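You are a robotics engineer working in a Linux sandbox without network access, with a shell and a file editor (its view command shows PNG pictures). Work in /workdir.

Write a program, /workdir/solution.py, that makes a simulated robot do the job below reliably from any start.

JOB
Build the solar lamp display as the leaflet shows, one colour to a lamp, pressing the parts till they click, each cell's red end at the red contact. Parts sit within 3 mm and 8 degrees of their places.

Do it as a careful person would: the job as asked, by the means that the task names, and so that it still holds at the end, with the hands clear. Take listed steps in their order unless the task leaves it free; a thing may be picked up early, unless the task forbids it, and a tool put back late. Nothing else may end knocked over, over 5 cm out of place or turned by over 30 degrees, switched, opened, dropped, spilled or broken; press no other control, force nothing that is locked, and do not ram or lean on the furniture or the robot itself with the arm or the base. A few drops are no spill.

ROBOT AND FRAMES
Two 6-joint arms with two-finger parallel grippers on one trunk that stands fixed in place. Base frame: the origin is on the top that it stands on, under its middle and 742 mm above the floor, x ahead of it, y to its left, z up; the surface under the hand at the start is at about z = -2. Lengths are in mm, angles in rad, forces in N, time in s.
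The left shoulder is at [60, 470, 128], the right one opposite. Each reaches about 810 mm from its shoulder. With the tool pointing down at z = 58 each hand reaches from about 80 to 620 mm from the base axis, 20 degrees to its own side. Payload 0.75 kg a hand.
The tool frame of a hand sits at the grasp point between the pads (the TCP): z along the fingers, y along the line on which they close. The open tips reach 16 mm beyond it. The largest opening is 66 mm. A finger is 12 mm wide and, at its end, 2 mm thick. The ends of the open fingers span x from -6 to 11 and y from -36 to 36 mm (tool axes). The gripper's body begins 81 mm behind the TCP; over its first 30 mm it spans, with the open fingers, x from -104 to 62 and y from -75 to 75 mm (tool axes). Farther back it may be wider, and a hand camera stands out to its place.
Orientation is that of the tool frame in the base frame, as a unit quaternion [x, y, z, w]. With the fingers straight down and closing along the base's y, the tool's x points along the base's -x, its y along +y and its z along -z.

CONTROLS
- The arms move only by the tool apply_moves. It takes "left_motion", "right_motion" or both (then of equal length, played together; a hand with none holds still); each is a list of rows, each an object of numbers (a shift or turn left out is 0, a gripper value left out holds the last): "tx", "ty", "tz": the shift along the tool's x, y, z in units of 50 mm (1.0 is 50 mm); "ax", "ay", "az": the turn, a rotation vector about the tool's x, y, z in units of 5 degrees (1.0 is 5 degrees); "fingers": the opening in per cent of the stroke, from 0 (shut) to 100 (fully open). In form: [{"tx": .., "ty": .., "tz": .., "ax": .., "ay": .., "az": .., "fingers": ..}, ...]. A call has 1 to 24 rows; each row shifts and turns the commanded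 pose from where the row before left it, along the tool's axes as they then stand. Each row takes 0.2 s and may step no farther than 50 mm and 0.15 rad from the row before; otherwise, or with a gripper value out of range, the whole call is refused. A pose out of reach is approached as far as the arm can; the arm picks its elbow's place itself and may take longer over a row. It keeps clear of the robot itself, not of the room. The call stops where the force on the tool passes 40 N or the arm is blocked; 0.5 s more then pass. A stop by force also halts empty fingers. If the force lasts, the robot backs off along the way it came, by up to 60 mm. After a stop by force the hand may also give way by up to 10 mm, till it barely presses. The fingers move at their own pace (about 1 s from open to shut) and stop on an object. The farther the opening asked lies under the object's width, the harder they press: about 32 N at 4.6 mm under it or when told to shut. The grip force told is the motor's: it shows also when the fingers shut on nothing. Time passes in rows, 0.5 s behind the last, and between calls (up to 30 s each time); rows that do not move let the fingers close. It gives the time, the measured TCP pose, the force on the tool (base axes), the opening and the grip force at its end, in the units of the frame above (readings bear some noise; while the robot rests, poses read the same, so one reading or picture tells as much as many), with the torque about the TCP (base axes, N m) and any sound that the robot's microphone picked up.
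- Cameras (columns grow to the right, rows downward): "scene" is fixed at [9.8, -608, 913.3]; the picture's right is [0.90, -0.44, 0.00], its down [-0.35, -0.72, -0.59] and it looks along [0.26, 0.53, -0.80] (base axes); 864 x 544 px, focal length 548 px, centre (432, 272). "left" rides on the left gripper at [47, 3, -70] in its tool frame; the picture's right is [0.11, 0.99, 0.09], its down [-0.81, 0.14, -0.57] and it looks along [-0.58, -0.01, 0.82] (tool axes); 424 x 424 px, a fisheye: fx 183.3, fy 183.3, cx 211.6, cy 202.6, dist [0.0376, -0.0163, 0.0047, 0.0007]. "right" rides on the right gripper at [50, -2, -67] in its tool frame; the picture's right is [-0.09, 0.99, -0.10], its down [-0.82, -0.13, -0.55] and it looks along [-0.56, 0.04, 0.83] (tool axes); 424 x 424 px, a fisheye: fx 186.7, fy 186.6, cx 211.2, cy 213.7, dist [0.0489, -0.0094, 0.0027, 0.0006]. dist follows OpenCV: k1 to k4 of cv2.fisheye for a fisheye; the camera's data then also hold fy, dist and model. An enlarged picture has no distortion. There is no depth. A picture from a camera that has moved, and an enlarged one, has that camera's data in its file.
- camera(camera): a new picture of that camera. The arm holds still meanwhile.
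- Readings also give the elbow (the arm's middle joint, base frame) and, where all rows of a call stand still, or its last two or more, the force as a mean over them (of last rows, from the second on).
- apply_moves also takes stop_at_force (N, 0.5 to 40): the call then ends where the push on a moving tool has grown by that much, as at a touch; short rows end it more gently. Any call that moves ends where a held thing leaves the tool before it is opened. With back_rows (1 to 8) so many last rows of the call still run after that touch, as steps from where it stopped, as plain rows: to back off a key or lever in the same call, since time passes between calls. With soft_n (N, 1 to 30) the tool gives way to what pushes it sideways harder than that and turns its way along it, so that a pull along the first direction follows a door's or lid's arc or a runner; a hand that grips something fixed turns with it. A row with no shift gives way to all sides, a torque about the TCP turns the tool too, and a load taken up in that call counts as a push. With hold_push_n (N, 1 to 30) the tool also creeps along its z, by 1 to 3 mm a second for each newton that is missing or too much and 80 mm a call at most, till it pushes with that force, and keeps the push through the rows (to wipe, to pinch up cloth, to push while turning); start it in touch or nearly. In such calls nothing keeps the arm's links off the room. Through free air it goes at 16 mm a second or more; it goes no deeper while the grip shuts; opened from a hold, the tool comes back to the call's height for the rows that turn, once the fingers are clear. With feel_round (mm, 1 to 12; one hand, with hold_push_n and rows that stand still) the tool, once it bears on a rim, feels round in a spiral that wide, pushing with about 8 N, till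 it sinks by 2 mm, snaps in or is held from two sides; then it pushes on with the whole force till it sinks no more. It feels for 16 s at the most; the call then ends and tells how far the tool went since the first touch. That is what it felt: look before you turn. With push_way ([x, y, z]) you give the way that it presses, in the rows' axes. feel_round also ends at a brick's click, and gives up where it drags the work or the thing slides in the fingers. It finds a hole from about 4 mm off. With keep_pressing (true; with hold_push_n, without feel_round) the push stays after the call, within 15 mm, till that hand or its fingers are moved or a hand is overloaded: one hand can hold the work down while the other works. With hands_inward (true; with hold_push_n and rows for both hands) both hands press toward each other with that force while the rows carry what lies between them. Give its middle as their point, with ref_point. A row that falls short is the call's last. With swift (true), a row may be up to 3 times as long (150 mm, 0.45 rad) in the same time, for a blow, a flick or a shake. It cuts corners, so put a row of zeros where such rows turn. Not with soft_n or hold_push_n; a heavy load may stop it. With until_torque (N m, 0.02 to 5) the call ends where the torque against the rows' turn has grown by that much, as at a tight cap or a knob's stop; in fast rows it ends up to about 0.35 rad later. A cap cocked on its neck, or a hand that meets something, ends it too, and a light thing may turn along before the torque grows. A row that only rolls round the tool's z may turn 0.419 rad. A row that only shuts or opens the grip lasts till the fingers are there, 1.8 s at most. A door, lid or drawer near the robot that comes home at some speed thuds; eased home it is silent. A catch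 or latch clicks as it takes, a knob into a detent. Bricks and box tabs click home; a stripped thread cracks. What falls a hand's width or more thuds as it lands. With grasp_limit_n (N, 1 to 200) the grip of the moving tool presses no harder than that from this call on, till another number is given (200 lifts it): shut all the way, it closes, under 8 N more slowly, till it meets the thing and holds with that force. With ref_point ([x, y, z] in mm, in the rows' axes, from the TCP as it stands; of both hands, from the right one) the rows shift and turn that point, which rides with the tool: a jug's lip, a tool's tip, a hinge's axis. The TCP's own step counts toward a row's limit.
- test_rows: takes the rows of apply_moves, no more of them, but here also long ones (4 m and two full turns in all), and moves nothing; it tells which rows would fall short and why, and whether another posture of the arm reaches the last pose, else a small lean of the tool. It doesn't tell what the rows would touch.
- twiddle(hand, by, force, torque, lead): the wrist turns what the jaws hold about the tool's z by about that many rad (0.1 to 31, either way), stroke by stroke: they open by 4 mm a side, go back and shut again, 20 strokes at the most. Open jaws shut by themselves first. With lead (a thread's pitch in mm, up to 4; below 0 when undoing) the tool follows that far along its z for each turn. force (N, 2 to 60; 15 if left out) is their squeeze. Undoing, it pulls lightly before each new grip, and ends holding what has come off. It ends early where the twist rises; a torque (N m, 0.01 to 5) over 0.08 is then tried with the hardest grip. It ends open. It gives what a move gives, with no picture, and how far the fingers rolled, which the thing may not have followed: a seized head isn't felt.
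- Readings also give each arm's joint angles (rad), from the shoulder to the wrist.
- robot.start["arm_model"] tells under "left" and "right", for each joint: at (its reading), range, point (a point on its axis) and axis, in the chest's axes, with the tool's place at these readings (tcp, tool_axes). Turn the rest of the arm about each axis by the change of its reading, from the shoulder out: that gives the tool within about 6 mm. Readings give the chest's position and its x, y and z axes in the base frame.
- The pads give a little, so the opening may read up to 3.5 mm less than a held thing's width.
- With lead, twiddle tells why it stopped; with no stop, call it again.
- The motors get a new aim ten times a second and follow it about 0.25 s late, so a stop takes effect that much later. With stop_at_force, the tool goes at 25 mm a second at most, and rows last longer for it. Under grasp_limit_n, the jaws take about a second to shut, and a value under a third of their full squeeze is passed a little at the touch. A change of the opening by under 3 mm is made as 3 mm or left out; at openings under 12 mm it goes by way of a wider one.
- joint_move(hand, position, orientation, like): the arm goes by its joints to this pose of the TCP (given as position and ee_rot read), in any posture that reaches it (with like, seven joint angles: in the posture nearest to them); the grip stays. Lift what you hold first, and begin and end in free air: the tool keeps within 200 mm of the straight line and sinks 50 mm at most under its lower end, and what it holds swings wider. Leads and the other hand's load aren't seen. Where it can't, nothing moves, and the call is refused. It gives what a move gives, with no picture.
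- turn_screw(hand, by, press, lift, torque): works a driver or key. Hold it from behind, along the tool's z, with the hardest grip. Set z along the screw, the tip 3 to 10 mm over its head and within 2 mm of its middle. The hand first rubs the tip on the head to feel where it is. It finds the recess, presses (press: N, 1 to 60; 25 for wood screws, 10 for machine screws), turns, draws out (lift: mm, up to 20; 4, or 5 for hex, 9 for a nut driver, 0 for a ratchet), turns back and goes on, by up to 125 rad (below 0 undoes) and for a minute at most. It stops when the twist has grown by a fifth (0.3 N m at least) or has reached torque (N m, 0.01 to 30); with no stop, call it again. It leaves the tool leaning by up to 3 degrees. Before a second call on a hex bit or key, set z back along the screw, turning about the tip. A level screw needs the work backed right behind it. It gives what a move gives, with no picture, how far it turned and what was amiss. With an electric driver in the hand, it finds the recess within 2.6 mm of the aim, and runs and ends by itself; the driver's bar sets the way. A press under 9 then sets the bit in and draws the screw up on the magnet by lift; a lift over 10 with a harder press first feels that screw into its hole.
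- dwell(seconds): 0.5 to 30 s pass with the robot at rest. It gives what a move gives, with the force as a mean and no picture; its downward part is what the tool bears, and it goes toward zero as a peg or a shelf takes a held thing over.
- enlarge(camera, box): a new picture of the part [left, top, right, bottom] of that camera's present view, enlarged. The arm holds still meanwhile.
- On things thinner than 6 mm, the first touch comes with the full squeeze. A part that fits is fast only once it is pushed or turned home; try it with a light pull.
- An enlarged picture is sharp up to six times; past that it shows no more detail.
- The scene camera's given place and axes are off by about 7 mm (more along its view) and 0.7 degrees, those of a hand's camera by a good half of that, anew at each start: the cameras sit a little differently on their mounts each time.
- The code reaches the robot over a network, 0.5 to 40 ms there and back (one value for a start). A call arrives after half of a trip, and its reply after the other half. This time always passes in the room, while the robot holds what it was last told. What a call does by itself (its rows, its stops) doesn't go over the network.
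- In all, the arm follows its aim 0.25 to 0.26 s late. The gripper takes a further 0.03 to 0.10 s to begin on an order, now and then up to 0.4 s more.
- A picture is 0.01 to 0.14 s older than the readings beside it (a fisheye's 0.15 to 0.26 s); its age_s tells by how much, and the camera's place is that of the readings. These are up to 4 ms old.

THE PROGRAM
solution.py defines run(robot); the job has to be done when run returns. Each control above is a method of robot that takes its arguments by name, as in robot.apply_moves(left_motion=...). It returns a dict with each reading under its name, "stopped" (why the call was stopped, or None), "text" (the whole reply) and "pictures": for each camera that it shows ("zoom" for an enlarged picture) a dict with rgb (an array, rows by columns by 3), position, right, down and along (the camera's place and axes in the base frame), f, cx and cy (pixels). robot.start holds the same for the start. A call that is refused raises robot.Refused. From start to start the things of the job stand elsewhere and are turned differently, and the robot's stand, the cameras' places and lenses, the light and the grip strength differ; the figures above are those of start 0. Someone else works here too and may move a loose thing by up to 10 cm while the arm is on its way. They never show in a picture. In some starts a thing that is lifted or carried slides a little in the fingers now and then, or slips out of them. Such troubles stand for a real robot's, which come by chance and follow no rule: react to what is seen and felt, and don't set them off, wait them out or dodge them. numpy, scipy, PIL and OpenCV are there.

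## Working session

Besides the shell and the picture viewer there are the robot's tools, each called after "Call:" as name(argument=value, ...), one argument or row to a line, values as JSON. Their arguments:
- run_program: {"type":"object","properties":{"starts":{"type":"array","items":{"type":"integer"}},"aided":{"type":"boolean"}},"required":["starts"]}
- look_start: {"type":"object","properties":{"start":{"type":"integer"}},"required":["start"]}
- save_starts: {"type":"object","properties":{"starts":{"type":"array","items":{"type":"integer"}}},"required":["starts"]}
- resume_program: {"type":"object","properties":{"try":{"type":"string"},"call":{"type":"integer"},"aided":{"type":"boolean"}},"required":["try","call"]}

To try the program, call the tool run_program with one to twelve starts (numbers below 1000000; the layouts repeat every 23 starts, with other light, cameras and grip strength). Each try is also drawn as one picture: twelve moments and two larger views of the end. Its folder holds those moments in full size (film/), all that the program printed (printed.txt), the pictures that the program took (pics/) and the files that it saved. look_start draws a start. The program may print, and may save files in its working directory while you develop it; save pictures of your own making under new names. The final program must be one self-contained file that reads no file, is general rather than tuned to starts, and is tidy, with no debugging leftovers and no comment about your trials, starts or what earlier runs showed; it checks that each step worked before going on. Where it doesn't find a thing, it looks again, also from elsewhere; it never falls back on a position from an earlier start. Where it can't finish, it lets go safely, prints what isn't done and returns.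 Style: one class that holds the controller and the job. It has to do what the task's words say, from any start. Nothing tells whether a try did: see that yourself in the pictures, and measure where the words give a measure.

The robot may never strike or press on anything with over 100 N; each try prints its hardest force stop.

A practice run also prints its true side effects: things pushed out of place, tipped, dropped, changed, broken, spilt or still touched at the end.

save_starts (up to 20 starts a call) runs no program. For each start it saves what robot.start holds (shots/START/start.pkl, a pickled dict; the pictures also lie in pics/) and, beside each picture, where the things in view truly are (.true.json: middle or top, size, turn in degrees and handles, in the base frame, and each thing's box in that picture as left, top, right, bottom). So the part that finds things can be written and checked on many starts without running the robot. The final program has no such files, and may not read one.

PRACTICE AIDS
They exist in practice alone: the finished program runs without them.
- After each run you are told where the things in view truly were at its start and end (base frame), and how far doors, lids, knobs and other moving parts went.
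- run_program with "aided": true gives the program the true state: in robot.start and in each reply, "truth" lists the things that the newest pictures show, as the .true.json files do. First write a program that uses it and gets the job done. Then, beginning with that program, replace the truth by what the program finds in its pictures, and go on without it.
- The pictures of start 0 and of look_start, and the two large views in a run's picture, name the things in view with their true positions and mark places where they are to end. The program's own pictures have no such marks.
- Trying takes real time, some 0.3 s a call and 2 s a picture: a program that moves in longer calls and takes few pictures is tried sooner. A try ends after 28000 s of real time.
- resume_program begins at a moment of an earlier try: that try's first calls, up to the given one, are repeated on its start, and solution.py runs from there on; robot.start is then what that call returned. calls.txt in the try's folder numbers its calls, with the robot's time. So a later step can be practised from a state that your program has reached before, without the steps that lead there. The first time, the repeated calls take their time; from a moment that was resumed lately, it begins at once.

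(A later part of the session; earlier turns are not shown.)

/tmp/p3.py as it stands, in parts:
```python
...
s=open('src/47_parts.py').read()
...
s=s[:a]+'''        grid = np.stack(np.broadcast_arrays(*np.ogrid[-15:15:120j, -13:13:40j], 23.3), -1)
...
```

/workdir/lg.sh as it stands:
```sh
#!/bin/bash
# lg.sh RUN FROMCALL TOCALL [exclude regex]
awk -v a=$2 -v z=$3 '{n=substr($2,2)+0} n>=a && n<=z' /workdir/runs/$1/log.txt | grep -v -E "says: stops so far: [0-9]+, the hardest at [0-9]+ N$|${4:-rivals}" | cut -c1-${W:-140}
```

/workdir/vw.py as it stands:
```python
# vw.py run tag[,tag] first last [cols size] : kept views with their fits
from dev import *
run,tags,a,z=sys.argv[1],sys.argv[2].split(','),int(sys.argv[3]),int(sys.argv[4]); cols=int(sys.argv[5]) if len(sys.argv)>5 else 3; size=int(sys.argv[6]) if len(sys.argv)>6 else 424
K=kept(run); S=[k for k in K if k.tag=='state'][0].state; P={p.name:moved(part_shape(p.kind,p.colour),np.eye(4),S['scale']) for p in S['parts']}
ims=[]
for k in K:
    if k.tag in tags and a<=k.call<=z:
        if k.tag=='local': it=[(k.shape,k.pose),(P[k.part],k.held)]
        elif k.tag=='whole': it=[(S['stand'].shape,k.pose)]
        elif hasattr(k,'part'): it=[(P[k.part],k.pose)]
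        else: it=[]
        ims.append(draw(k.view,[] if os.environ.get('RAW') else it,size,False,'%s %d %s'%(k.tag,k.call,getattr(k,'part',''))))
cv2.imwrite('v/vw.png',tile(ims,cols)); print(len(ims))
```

Call:
run_program(
  starts=[8,23,24,25],
  aided=true,
)

```text
start 8: the program ran to its end; ended at 2067 s after 1365 calls; force stops 0; side effects: sl sign is still touched; picture: runs/031_start8/film.png
truly, at the start (base frame, mm): lamp display stand middle [268.0, 137.0, 21.0], turned -13.0 degrees; price sign middle [420.0, 333.0, 46.0], turned -5.0 degrees; black lamp tube middle [466.0, 362.0, 51.0], turned -157.0 degrees; black lamp lens middle [415.0, -218.0, 21.0], turned -34.0 degrees; black lamp head middle [508.0, -134.0, 5.0], turned -122.0 degrees; rechargeable cell middle [262.0, 533.0, -3.0], turned -89.0 degrees; black lamp lid middle [264.0, -475.0, 2.0], turned 110.0 degrees; white lamp spike middle [302.0, 470.0, 4.0], turned -134.0 degrees; white lamp tube middle [635.0, 414.0, 2.0], turned 51.0 degrees; white lamp lens middle [86.0, -87.0, 21.0], turned -160.0 degrees; white lamp head middle [487.0, 37.0, 5.0], turned -30.0 degrees; rechargeable cell middle [188.0, 273.0, -3.0], turned 42.0 degrees; white lamp lid middle [564.0, -194.0, 2.0], turned 142.0 degrees; orange lamp spike middle [480.0, 597.0, 0.0], turned 67.0 degrees; orange lamp tube middle [251.0, 286.0, 2.0], turned -77.0 degrees; orange lamp lens middle [490.0, -314.0, 21.0], turned 67.0 degrees
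truly, at the end (base frame, mm): lamp display stand middle [268.0, 137.0, 21.0], turned -13.0 degrees; price sign middle [174.0, -187.0, 327.0], turned -1.0 degrees; black lamp tube middle [141.0, 168.0, 110.0], turned -155.0 degrees; black lamp lens middle [141.0, 168.0, 179.0], turned 59.0 degrees; black lamp head middle [141.0, 168.0, 217.0], turned -12.0 degrees; black lamp lid middle [141.0, 168.0, 228.0], turned 167.0 degrees; white lamp tube middle [233.0, 146.0, 101.0], turned 46.0 degrees; white lamp lens middle [233.0, 146.0, 160.0], turned -148.0 degrees; white lamp head middle [233.0, 146.0, 198.0], turned -14.0 degrees; white lamp lid middle [233.0, 146.0, 209.0], turned 167.0 degrees; orange lamp tube middle [325.0, 124.0, 91.0], turned 48.0 degrees; orange lamp lens middle [325.0, 124.0, 141.0], turned 12.0 degrees; orange lamp head middle [325.0, 124.0, 180.0], turned -14.0 degrees; orange lamp lid middle [325.0, 124.0, 190.0], turned 166.0 degrees
 again: the black cell is not in the fingers.
Trying again: dropped on purpose.
Trying again: the orange lid is not in the fingers.
Trying again: dropped on purpose.
Trying again: the white lid is not in the fingers.
Trying again: dropped on purpose.
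Trying again: the black lid is not in the fingers.
Trying again: dropped on purpose.
Trying again: the price sign is not in the fingers.
Trying again: the price sign is not in the fingers.
Trying again: the price sign is not in the fingers.
Trying again: the price sign is not in the fingers.
Trying again: the price sign is not in the fingers.
Trying again: the price sign is not in the fingers.
Trying again: the price sign is not in the fingers.
Trying again: the price sign is not in the fingers.
Trying again: the price sign cannot get there in this grip.
Trying again: the price sign cannot get there in this grip.
Trying again: the price sign cannot get there in this grip.
Trying again: the price sign cannot get there in this grip.
Trying again: the price sign cannot get there in this grip.
Trying again: the price sign cannot get there in this grip.
Trying again: the price sign cannot get there in this grip.
Trying again: the price sign cannot get there in this grip.
Trying again: the price sign cannot get there in this grip.
Trying again: the price sign cannot get there in this grip.
Trying again: the price sign cannot get there in this grip.
Trying again: the price sign cannot get there in this grip.
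Trying again: the price sign cannot get there in this grip.
Trying again: the price sign cannot get there in this grip.
Trying again: the price sign cannot get there in this grip.
Trying again: the price sign cannot get there in this grip.
Trying again: the price sign cannot get there in this grip.
Trying again: the price sign cannot get there in this grip.
Trying again: the price sign cannot get there in this grip.
Trying again: the price sign cannot get there in this grip.
Trying again: the price sign cannot get there in this grip.
Trying again: the price sign cannot get there in this grip.
Trying again: the price sign cannot get there in this grip.
Trying again: the price sign cannot get there in this grip.
Trying again: the price sign cannot get there in this grip.
Trying again: the price sign cannot get there in this grip.
Trying again: the price sign cannot get there in this grip.
Trying again: the price sign cannot get there in this grip.
Stopping: the price sign could not be seated.
Not done: price sign.

start 23: the program ran to its end; ended at 1192 s after 760 calls; force stops 0; side effects: none; picture: runs/031_start23/film.png
truly, at the start (base frame, mm): lamp display stand middle [273.0, 41.0, 28.0], turned -91.0 degrees; price sign middle [303.0, 313.0, 53.0], turned -2.0 degrees; black lamp spike middle [391.0, 90.0, 9.0], turned -46.0 degrees; black lamp tube middle [328.0, 384.0, 59.0], turned -12.0 degrees; black lamp lens middle [530.0, -300.0, 28.0], turned 98.0 degrees; black lamp head middle [493.0, -377.0, 13.0], turned -159.0 degrees; rechargeable cell middle [204.0, 454.0, 14.0], turned 94.0 degrees; black lamp lid middle [285.0, -464.0, 10.0], turned 173.0 degrees; white lamp spike middle [411.0, 493.0, 10.0], turned -56.0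 degrees; white lamp tube middle [452.0, 270.0, 10.0], turned 50.0 degrees; white lamp lens middle [381.0, 3.0, 28.0], turned -98.0 degrees; white lamp head middle [28.0, -330.0, 13.0], turned 35.0 degrees; rechargeable cell middle [233.0, 326.0, 14.0], turned -36.0 degrees; white lamp lid middle [380.0, -222.0, 10.0], turned -132.0 degrees; orange lamp spike middle [196.0, 355.0, 16.0], turned -83.0 degrees; orange lamp tube middle [369.0, 200.0, 10.0], turned -84.0 degrees
truly, at the end (base frame, mm): lamp display stand middle [273.0, 41.0, 28.0], turned -91.0 degrees; price sign middle [303.0, 313.0, 53.0], turned -2.0 degrees; black lamp spike middle [274.0, 171.0, 48.0], turned 130.0 degrees; black lamp tube middle [274.0, 171.0, 117.0], turned -30.0 degrees; black lamp lens middle [522.0, 172.0, 24.0], turned 73.0 degrees; black lamp head middle [493.0, -377.0, 13.0], turned -159.0 degrees; rechargeable cell middle [204.0, 454.0, 14.0], turned 94.0 degrees; black lamp lid middle [285.0, -464.0, 10.0], turned 173.0 degrees; white lamp spike middle [273.0, 77.0, 48.0], turned 170.0 degrees; white lamp tube middle [273.0, 77.0, 108.0], turned 36.0 degrees; white lamp lens middle [273.0, 77.0, 166.0], turned -75.0 degrees; white lamp head middle [28.0, -330.0, 13.0], turned 35.0 degrees; rechargeable cell middle [233.0, 326.0, 14.0], turned -36.0 degrees; white lamp lid middle [380.0, -222.0, 10.0], turned -132.0 degrees; orange lamp tube middle [272.0, -16.0, 98.0], turned 140.0 degrees; orange lamp lens middle [272.0, -16.0, 148.0], turned 175.0 degrees
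Trying again: dropped on purpose.
Trying again: the black spike is not in the fingers.
Trying again: dropped on purpose.
Trying again: the orange tube is not in the fingers.
Trying again: dropped on purpose.
Trying again: the white tube is not in the fingers.
Trying again: dropped on purpose.
Trying again: the white lens is not in the fingers.
Trying again: dropped on purpose.
Trying again: the black lens is not in the fingers.
Trying again: the black lens is not where it was.
Stopping: the black lens was not found.
Not done: black lens, orange head, white head, black head, orange cell, white cell, black cell, orange lid, white lid, black lid, price sign.

start 24: the program ran to its end; ended at 1254 s after 823 calls; force stops 0; side effects: none; picture: runs/031_start24/film.png
truly, at the start (base frame, mm): lamp display stand middle [288.0, -109.0, 26.0], turned 124.0 degrees; price sign middle [372.0, 141.0, 48.0], turned 6.0 degrees; black lamp spike middle [333.0, 67.0, 8.0], turned 92.0 degrees; black lamp tube middle [403.0, 173.0, 53.0], turned 157.0 degrees; black lamp lens middle [390.0, -659.0, 26.0], turned 148.0 degrees; black lamp head middle [477.0, -465.0, 12.0], turned -45.0 degrees; rechargeable cell middle [125.0, 355.0, 5.0], turned -35.0 degrees; black lamp lid middle [369.0, -351.0, 9.0], turned -75.0 degrees; white lamp spike middle [482.0, 246.0, 8.0], turned 62.0 degrees; white lamp tube middle [373.0, 404.0, 9.0], turned -49.0 degrees; white lamp lens middle [273.0, -583.0, 26.0], turned -175.0 degrees; white lamp head middle [289.0, -360.0, 12.0], turned -156.0 degrees; rechargeable cell middle [214.0, 254.0, 5.0], turned 69.0 degrees; white lamp lid middle [581.0, -500.0, 9.0], turned 70.0 degrees; orange lamp spike middle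 [249.0, 356.0, 8.0], turned 126.0 degrees; orange lamp tube middle [198.0, 97.0, 9.0], turned 130.0 degrees
truly, at the end (base frame, mm): lamp display stand middle [288.0, -109.0, 26.0], turned 124.0 degrees; price sign middle [372.0, 141.0, 48.0], turned 6.0 degrees; black lamp tube middle [353.0, -205.0, 105.0], turned -158.0 degrees; black lamp lens middle [353.0, -205.0, 166.0], turned -147.0 degrees; black lamp head middle [353.0, -205.0, 200.0], turned 124.0 degrees; rechargeable cell middle [125.0, 355.0, 5.0], turned -35.0 degrees; black lamp lid middle [369.0, -351.0, 9.0], turned -75.0 degrees; white lamp spike middle [306.0, -136.0, 43.0], turned 39.0 degrees; white lamp tube middle [306.0, -136.0, 97.0], turned -10.0 degrees; white lamp lens middle [306.0, -136.0, 149.0], turned -119.0 degrees; white lamp head middle [306.0, -136.0, 183.0], turned 123.0 degrees; rechargeable cell middle [214.0, 254.0, 5.0], turned 69.0 degrees; white lamp lid middle [581.0, -500.0, 9.0], turned 70.0 degrees; orange lamp tube middle [260.0, -66.0, 88.0], turned -146.0 degrees; orange lamp lens middle [260.0, -66.0, 132.0], turned -86.0 degrees; orange lamp head middle [260.0, -66.0, 166.0], turned 124.0 degrees
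Trying again: dropped on purpose.
Trying again: the orange spike is not in the fingers.
Trying again: dropped on purpose.
Trying again: the white head is not in the fingers.
Trying again: the white head has slid in the fingers.
Trying again: dropped on purpose.
Trying again: the orange cell is not in the fingers.
Stopping: the orange cell was not found.
Not done: orange cell, white cell, black cell, orange lid, white lid, black lid, price sign.

start 25: the program ran to its end; ended at 1182 s after 835 calls; force stops 0; side effects: none; picture: runs/031_start25/film.png
truly, at the start (base frame, mm): lamp display stand middle [339.0, -58.0, 27.0], turned -83.0 degrees; price sign middle [378.0, 186.0, 53.0], turned 9.0 degrees; black lamp spike middle [442.0, 409.0, 6.0], turned 24.0 degrees; black lamp tube middle [411.0, 251.0, 58.0], turned -173.0 degrees; black lamp lens middle [419.0, -528.0, 27.0], turned 62.0 degrees; black lamp head middle [676.0, -425.0, 12.0], turned 13.0 degrees; rechargeable cell middle [191.0, 356.0, 3.0], turned 32.0 degrees; black lamp lid middle [515.0, -6.0, 8.0], turned -23.0 degrees; white lamp spike middle [446.0, 57.0, 7.0], turned -94.0 degrees; white lamp tube middle [500.0, 160.0, 8.0], turned 61.0 degrees; white lamp lens middle [545.0, -187.0, 27.0], turned 151.0 degrees; white lamp head middle [346.0, -342.0, 12.0], turned 1.0 degrees; rechargeable cell middle [252.0, 315.0, 12.0], turned 94.0 degrees; white lamp lid middle [482.0, -412.0, 8.0], turned -91.0 degrees; orange lamp spike middle [195.0, 303.0, 6.0], turned 3.0 degrees; orange lamp tube middle [260.0, 243.0, 16.0], turned -149.0 degrees
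truly, at the end (base frame, mm): lamp display stand middle [339.0, -58.0, 27.0], turned -83.0 degrees; price sign middle [378.0, 186.0, 53.0], turned 9.0 degrees; black lamp spike middle [323.0, 75.0, 48.0], turned -41.0 degrees; black lamp tube middle [412.0, 251.0, 58.0], turned -173.0 degrees; black lamp lens middle [419.0, -528.0, 27.0], turned 62.0 degrees; black lamp head middle [676.0, -425.0, 12.0], turned 13.0 degrees; rechargeable cell middle [191.0, 356.0, 3.0], turned 32.0 degrees; black lamp lid middle [515.0, -6.0, 8.0], turned -23.0 degrees; white lamp spike middle [335.0, -21.0, 48.0], turned 24.0 degrees; white lamp tube middle [500.0, 160.0, 8.0], turned 61.0 degrees; white lamp lens middle [545.0, -187.0, 27.0], turned 151.0 degrees; white lamp head middle [346.0, -342.0, 12.0], turned 1.0 degrees; rechargeable cell middle [252.0, 314.0, 12.0], turned 94.0 degrees; white lamp lid middle [482.0, -412.0, 8.0], turned -91.0 degrees; orange lamp spike middle [346.0, -117.0, 48.0], turned -42.0 degrees; orange lamp tube middle [178.0, 121.0, 8.0], turned -180.0 degrees
Trying again: dropped on purpose.
Trying again: the orange spike is not in the fingers.
Trying again: the orange tube did not go into its seat.
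Trying again: the orange tube is not seen well in the hand.
Trying again: the orange tube is not seen well in the hand.
Trying again: the orange tube is not seen well in the hand.
Trying again: the orange tube is not seen well in the hand.
Trying again: the orange tube is not seen well in the hand.
Trying again: the orange tube has slid in the fingers.
Trying again: the orange tube is not seen well in the hand.
Trying again: the orange tube is not seen well in the hand.
Trying again: the orange tube is not seen well in the hand.
Trying again: the orange tube is not seen well in the hand.
Trying again: the orange tube did not go into its seat.
Trying again: the orange tube did not go into its seat.
Trying again: the orange tube did not go into its seat.
Trying again: the fingers did not get round the orange tube.
Trying again: the orange tube has slid in the fingers.
Trying again: the orange tube did not go into its seat.
Trying again: the orange tube did not go into its seat.
Trying again: the orange tube did not go into its seat.
Trying again: the orange tube did not go into its seat.
Trying again: the orange tube did not go into its seat.
Trying again: the orange tube did not go into its seat.
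Trying again: the orange tube did not go into its seat.
Trying again: the orange tube did not go into its seat.
Trying again: the orange tube did not go into its seat.
Trying again: the orange tube did not go into its seat.
Trying again: the orange tube did not go into its seat.
Trying again: the orange tube did not go into its seat.
Trying again: the orange tube did not go into its seat.
Trying again: the orange tube is not where it was.
Stopping: the orange tube could not be seated.
Not done: orange tube, white tube, black tube, orange lens, white lens, black lens, orange head, white head, black head, orange cell, white cell, black cell, orange lid, white lid, black lid, price sign.
```

```bash
cd /workdir && export OPENBLAS_NUM_THREADS=1; grep "rivals.*orange tube', 0.[4-9]\|rivals \[('orange tube" runs/031_start25/log.txt | head -5 | cut -c1-150; N=$(grep -m1 "orange tube cost" runs/031_start25/log.txt | sed -E 's/.*#([0-9]+).*/\1/'); W=150 ./lg.sh 031_start25 $N $((N+45)) | head -36; python vw.py 031_start25 pick,held,local $N $((N+40)) 4 380
```

```text
 159.2 #102   rivals [('orange tube', 0.32), ('orange spike', 0.16), ('orange lens', 0.1)] [243.9 234.5   6.6]
 173.0 #105   rivals [('orange tube', 0.78), ('orange spike', 0.24), ('orange lens', 0.14)] [243.9 234.5   6.6]
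1135.7 #809   rivals [('orange tube', 0.82), ('orange lens', 0.09), ('orange lid', 0.05)] [548.3 362.6   6.5]
 497.1 #327   after 0.84 [-0.9 -0.8 -1.1] [ 0.   0.  -0.1]
 497.1 #327   TRUE black spike [0.4 0.3 0.4] 42 0
 497.1 #327 STATE black spike
 497.1 #327 orange tube cost 0.0 left lean -55 open 40 
 504.4 #331   see 0.63 0.51 [249.1 234.6  17.1] [-0.2 -0.8  1. ] [ 0.2 -0.2 -0.1]
 509.7 #336   see 0.6 0.49 [249.1 234.6  17. ] [ 0.  -0.1 -0.2] [-0.   0.1  0. ]
 511.4 #337   down [-0.6  4.  -0.7]
 514.1 #340    MOVED orange tube [260.0, 243.0, 16.0] [261.0, 241.0, 17.0] 89
 514.1 #340   gap 22.3 23.6 33.1 [ 1.1 -2.   0.7]
 523.8 #345   held 0.57 [ 0.1  0.1 -0.2] [ 0.2  1.  -0.4]
 523.8 #347   seat 0.75 0.79 202 [-0.5 -0.3  0.1] [-0.   0.1  0.1] [-1.   0.3  1.3]
 538.6 #358   held 0.58 [-0.2  0.1 -0.2] [-0.3  0.6  0.4]
 538.6 #360   seat 0.73 0.67 201 [-0.5 -0.5 -0.2] [-0.1  0.   0. ] [-0.8  0.3  1. ]
 551.3 #368   hover [ 0.5 -1.  13.9]
 553.2 #369   press 0 False [0.9, -3.4, 32.3] [-0.5 -0.8  2.1]
 555.1 #370   press 0 False [-1.3, 4.0, 36.2] [ 0.  -1.4 18.1]
 556.6 #371 TROUBLE the orange tube did not go into its seat
6
```

View /workdir/v/vw.png

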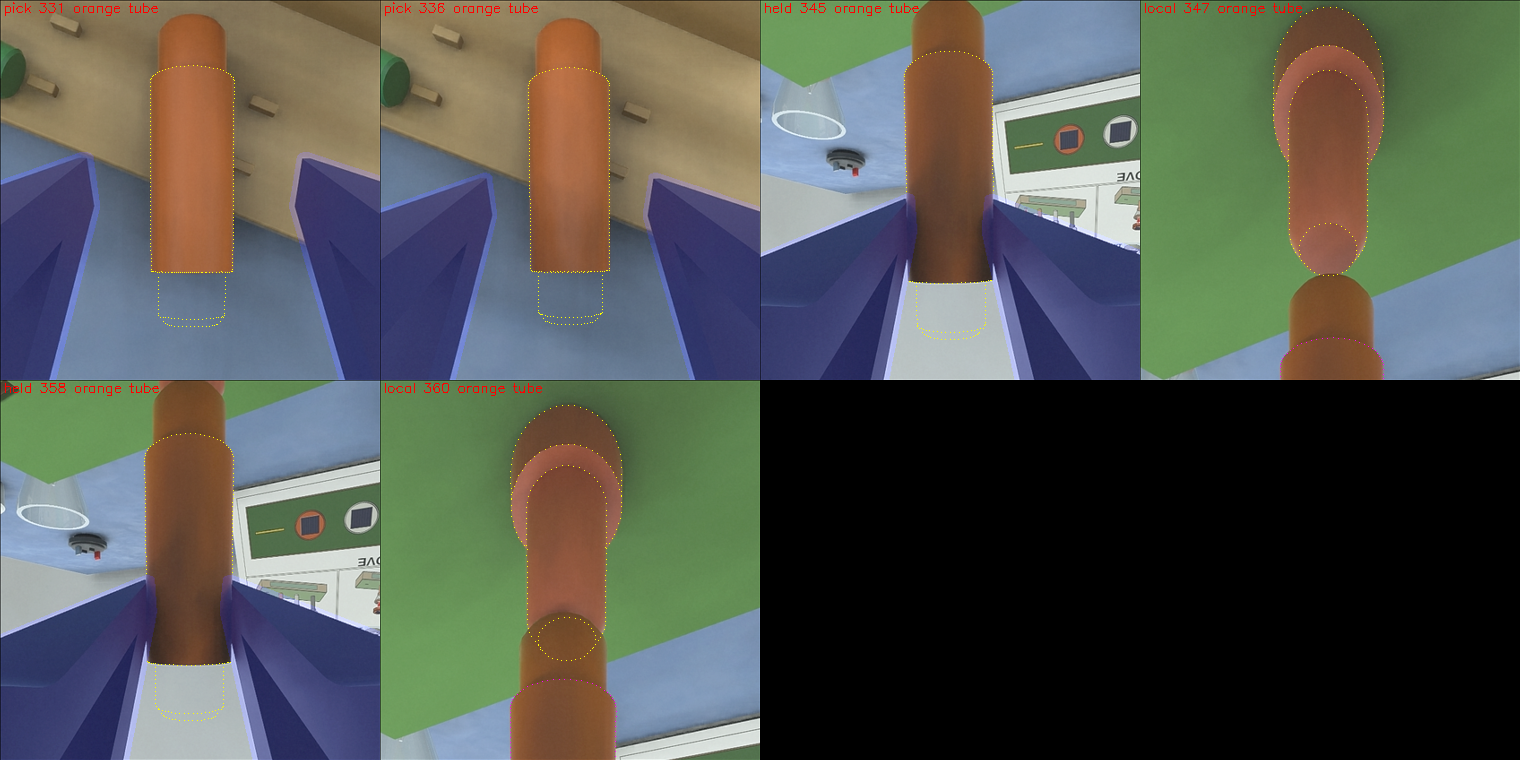

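```bash
cd /workdir && export OPENBLAS_NUM_THREADS=1; for a in "031_start23 black.lens" "031_start24 orange.cell" "031_start8 price.sign"; do set -- $a; echo "== $1"; grep -A400 "DROP $2" runs/$1/log.txt | grep -v "stops so far" | awk '!(/rivals/ && ++n>9)' | head -${3:-24} | cut -c1-150; done
```

```text
== 031_start23
 838.5 #580 DROP black lens [309.1  -9.  355.6]
 839.4 #581    says: heard: thud, thud
 840.9 #582 TROUBLE dropped on purpose
 848.3 #586 TROUBLE the black lens is not in the fingers
 857.8 #593   rivals [('white lid', 0.19), ('black lens', 0.1), ('white head', 0.08)] [543.6 201.5   9.8]
 882.5 #605   rivals [('white lid', 0.11), ('black lens', 0.11), ('white head', 0.06)] [517.1 170.1   8.8]
 906.1 #616   rivals [('black lens', 0.27), ('white lid', 0.13), ('white head', 0.06)] [522.6 171.8  24.2]
 911.1 #619   rivals [('black lens', 0.61), ('white lid', 0.29), ('white head', 0.14)] [522.6 171.8  24.2]
 919.0 #623   rivals [('black lens', 0.99), ('white lid', 0.51), ('white head', 0.25)] [522.6 171.8  24.2]
 919.0 #623 black lens cost 2.6 left lean -65 open 66 
 927.0 #628   see 0.37 0.21 [524.6 170.4  24.5] [ 2.  -1.4  0.2] [0.3 0.2 0. ]
 928.0 #629 TROUBLE the black lens is not where it was
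 931.3 #634   rivals [('white lid', 0.12), ('black lens', 0.08), ('white head', 0.06)] [515.6 174.9   8.5]
 931.3 #634   rivals [('black lid', 0.05), ('black lens', 0.04), ('black head', 0.02)] [539.8 163.   26.4]
 937.1 #638   rivals [('white lid', 0.16), ('white head', 0.09), ('black lens', 0.04)] [512.2 177.8  25.4]
 957.5 #649   rivals [('white lid', 0.11), ('black lens', 0.08), ('white head', 0.06)] [519.7 172.5  26.8]
1184.2 #758 STOPPING Traceback (most recent call last):
  File "solution.py", line 1865, in work
    self.build(part)
    ~~~~~~~~~~^^^^^^
  File "solution.py", line 1829, in build
    self.relocate(part)
    ~~~~~~~~~~~~~^^^^^^
  File "solution.py", line 1798, in relocate
== 031_start24
1004.5 #701 DROP orange cell [244.3  -4.  273.5]
1005.4 #702    says: heard: thud
1006.5 #703 TROUBLE dropped on purpose
1012.8 #707 TROUBLE the orange cell is not in the fingers
1246.1 #821 STOPPING Traceback (most recent call last):
  File "solution.py", line 1865, in work
    self.build(part)
    ~~~~~~~~~~^^^^^^
  File "solution.py", line 1829, in build
    self.relocate(part)
    ~~~~~~~~~~~~~^^^^^^
  File "solution.py", line 1798, in relocate
    raise LookupError('the %s was not found' % part.name)
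LookupError: the orange cell was not found

1253.7 #823 real 778 cpu 95
== 031_start8
1602.6 #1152 DROP price sign [442.5 347.  143.2]
1605.5 #1153    says: heard: thud
1606.6 #1154    says: heard: thud
1606.6 #1154 TROUBLE dropped on purpose
1612.8 #1158 TROUBLE the price sign is not in the fingers
1618.1 #1162 rack [0.9 0.1 0.1 0.1 0.1 0.1 0.4 0.2 0.1 0.1 0.1 0.3] [402.8 408.4   5. ] [405.3 416.2  -8.9] [-0.1 -0.5 -5.5]
1622.6 #1168   rivals [('price sign', 0.51)] [559.2 239.4  -7.2]
1622.6 #1168 price sign cost 12.2 left lean 90 open 32 RELAY [605.7 230.5  -5.2]
1631.5 #1172   see 0.72 0.49 [557.3 240.6  -7.8] [-1.9  1.  -2.2] [ 0.1  1.9 -0.2]
1637.6 #1177   see 0.71 0.45 [557.2 240.7  -7.7] [-0.1  0.1  0.2] [-0.1 -0.  -0. ]
1638.9 #1178   down [-0.7 -0.2 -0. ]
1640.1 #1179   gap 15.6 16.4 32.9 [-0.7 -0.5 -0.1]
1657.5 #1184   held 0.61 [-0.3  0.   0.4] [-0.2 -0.3  0.3]
1657.5 #1184   pass 10.0 6.7 [ 181.  -181.4  280.1] 30 -63
1664.7 #1186    MOVED price sign [173.0, -186.0, 328.0] [173.0, -186.0, 326.0] 1
1667.4 #1189   see 0.65 0.48 [ 174.6 -182.4  325.2] [-5.1 -0.4 -2.2] [-0.2 -0.9  0. ]
1672.1 #1193   see 0.64 0.42 [ 175.  -185.2  324.2] [ 0.7 -3.1 -0.9] [-0.4 -0.3 -0.3]
1673.5 #1194   down [-0.1 -0.3  0.1]
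1679.1 #1195   gap 23.4 16.4 32.9 [-0.3 -0.1 -0.1]
1683.0 #1198 TROUBLE the price sign is not in the fingers
1702.3 #1204   held 0.65 [-0.  -0.   0.1] [-0.   0.  -0.3]
1702.3 #1204   pass 10.6 6.7 [236.7 -39.1 129.2] 60 -53
1712.3 #1209   see 0.72 0.52 [234.  -42.  177.9] [-0.2 -3.8  1.4] [-0.9 -3.5 -0.3]
1716.9 #1213   see 0.6 0.32 [232.4 -42.5 178.5] [-1.1 -1.   0.7] [-0.7 -0.6 -0.1]
```

```bash
cd /workdir && export OPENBLAS_NUM_THREADS=1; python vw.py 031_start23 seed,second,pick 590 630 6 300 && cp v/vw.png v/a.png; python vw.py 031_start8 pick,held 1175 1213 6 300 && cp v/vw.png v/b.png; python vw.py 031_start24 tile 707 745 6 300; python -c "
import cv2,numpy as np
I=[cv2.imread('v/%s.png'%n) for n in ('a','b','vw')]; I[0]=I[0][:300*2]; cv2.imwrite('v/vw.png',np.vstack([i[:,:1800] for i in I]))"; grep -A75 "DROP price" runs/031_start8/log.txt | grep "gap\|pass\|TROUBLE" | cut -c1-100 | tail -14
```

```text
6
7
11
1990.6 #1332   gap 26.4 16.4 33.0 [-0.3  0.4 -0.2]
1994.5 #1335 TROUBLE the price sign is not in the fingers
1996.6 #1336 TROUBLE the price sign cannot get there in this grip
1998.9 #1337 TROUBLE the price sign cannot get there in this grip
2001.2 #1338 TROUBLE the price sign cannot get there in this grip
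2003.5 #1339 TROUBLE the price sign cannot get there in this grip
2005.8 #1340 TROUBLE the price sign cannot get there in this grip
2008.0 #1341 TROUBLE the price sign cannot get there in this grip
2010.4 #1342 TROUBLE the price sign cannot get there in this grip
2012.7 #1343 TROUBLE the price sign cannot get there in this grip
2015.0 #1344 TROUBLE the price sign cannot get there in this grip
2017.3 #1345 TROUBLE the price sign cannot get there in this grip
2019.6 #1346 TROUBLE the price sign cannot get there in this grip
2021.9 #1347 TROUBLE the price sign cannot get there in this grip
```

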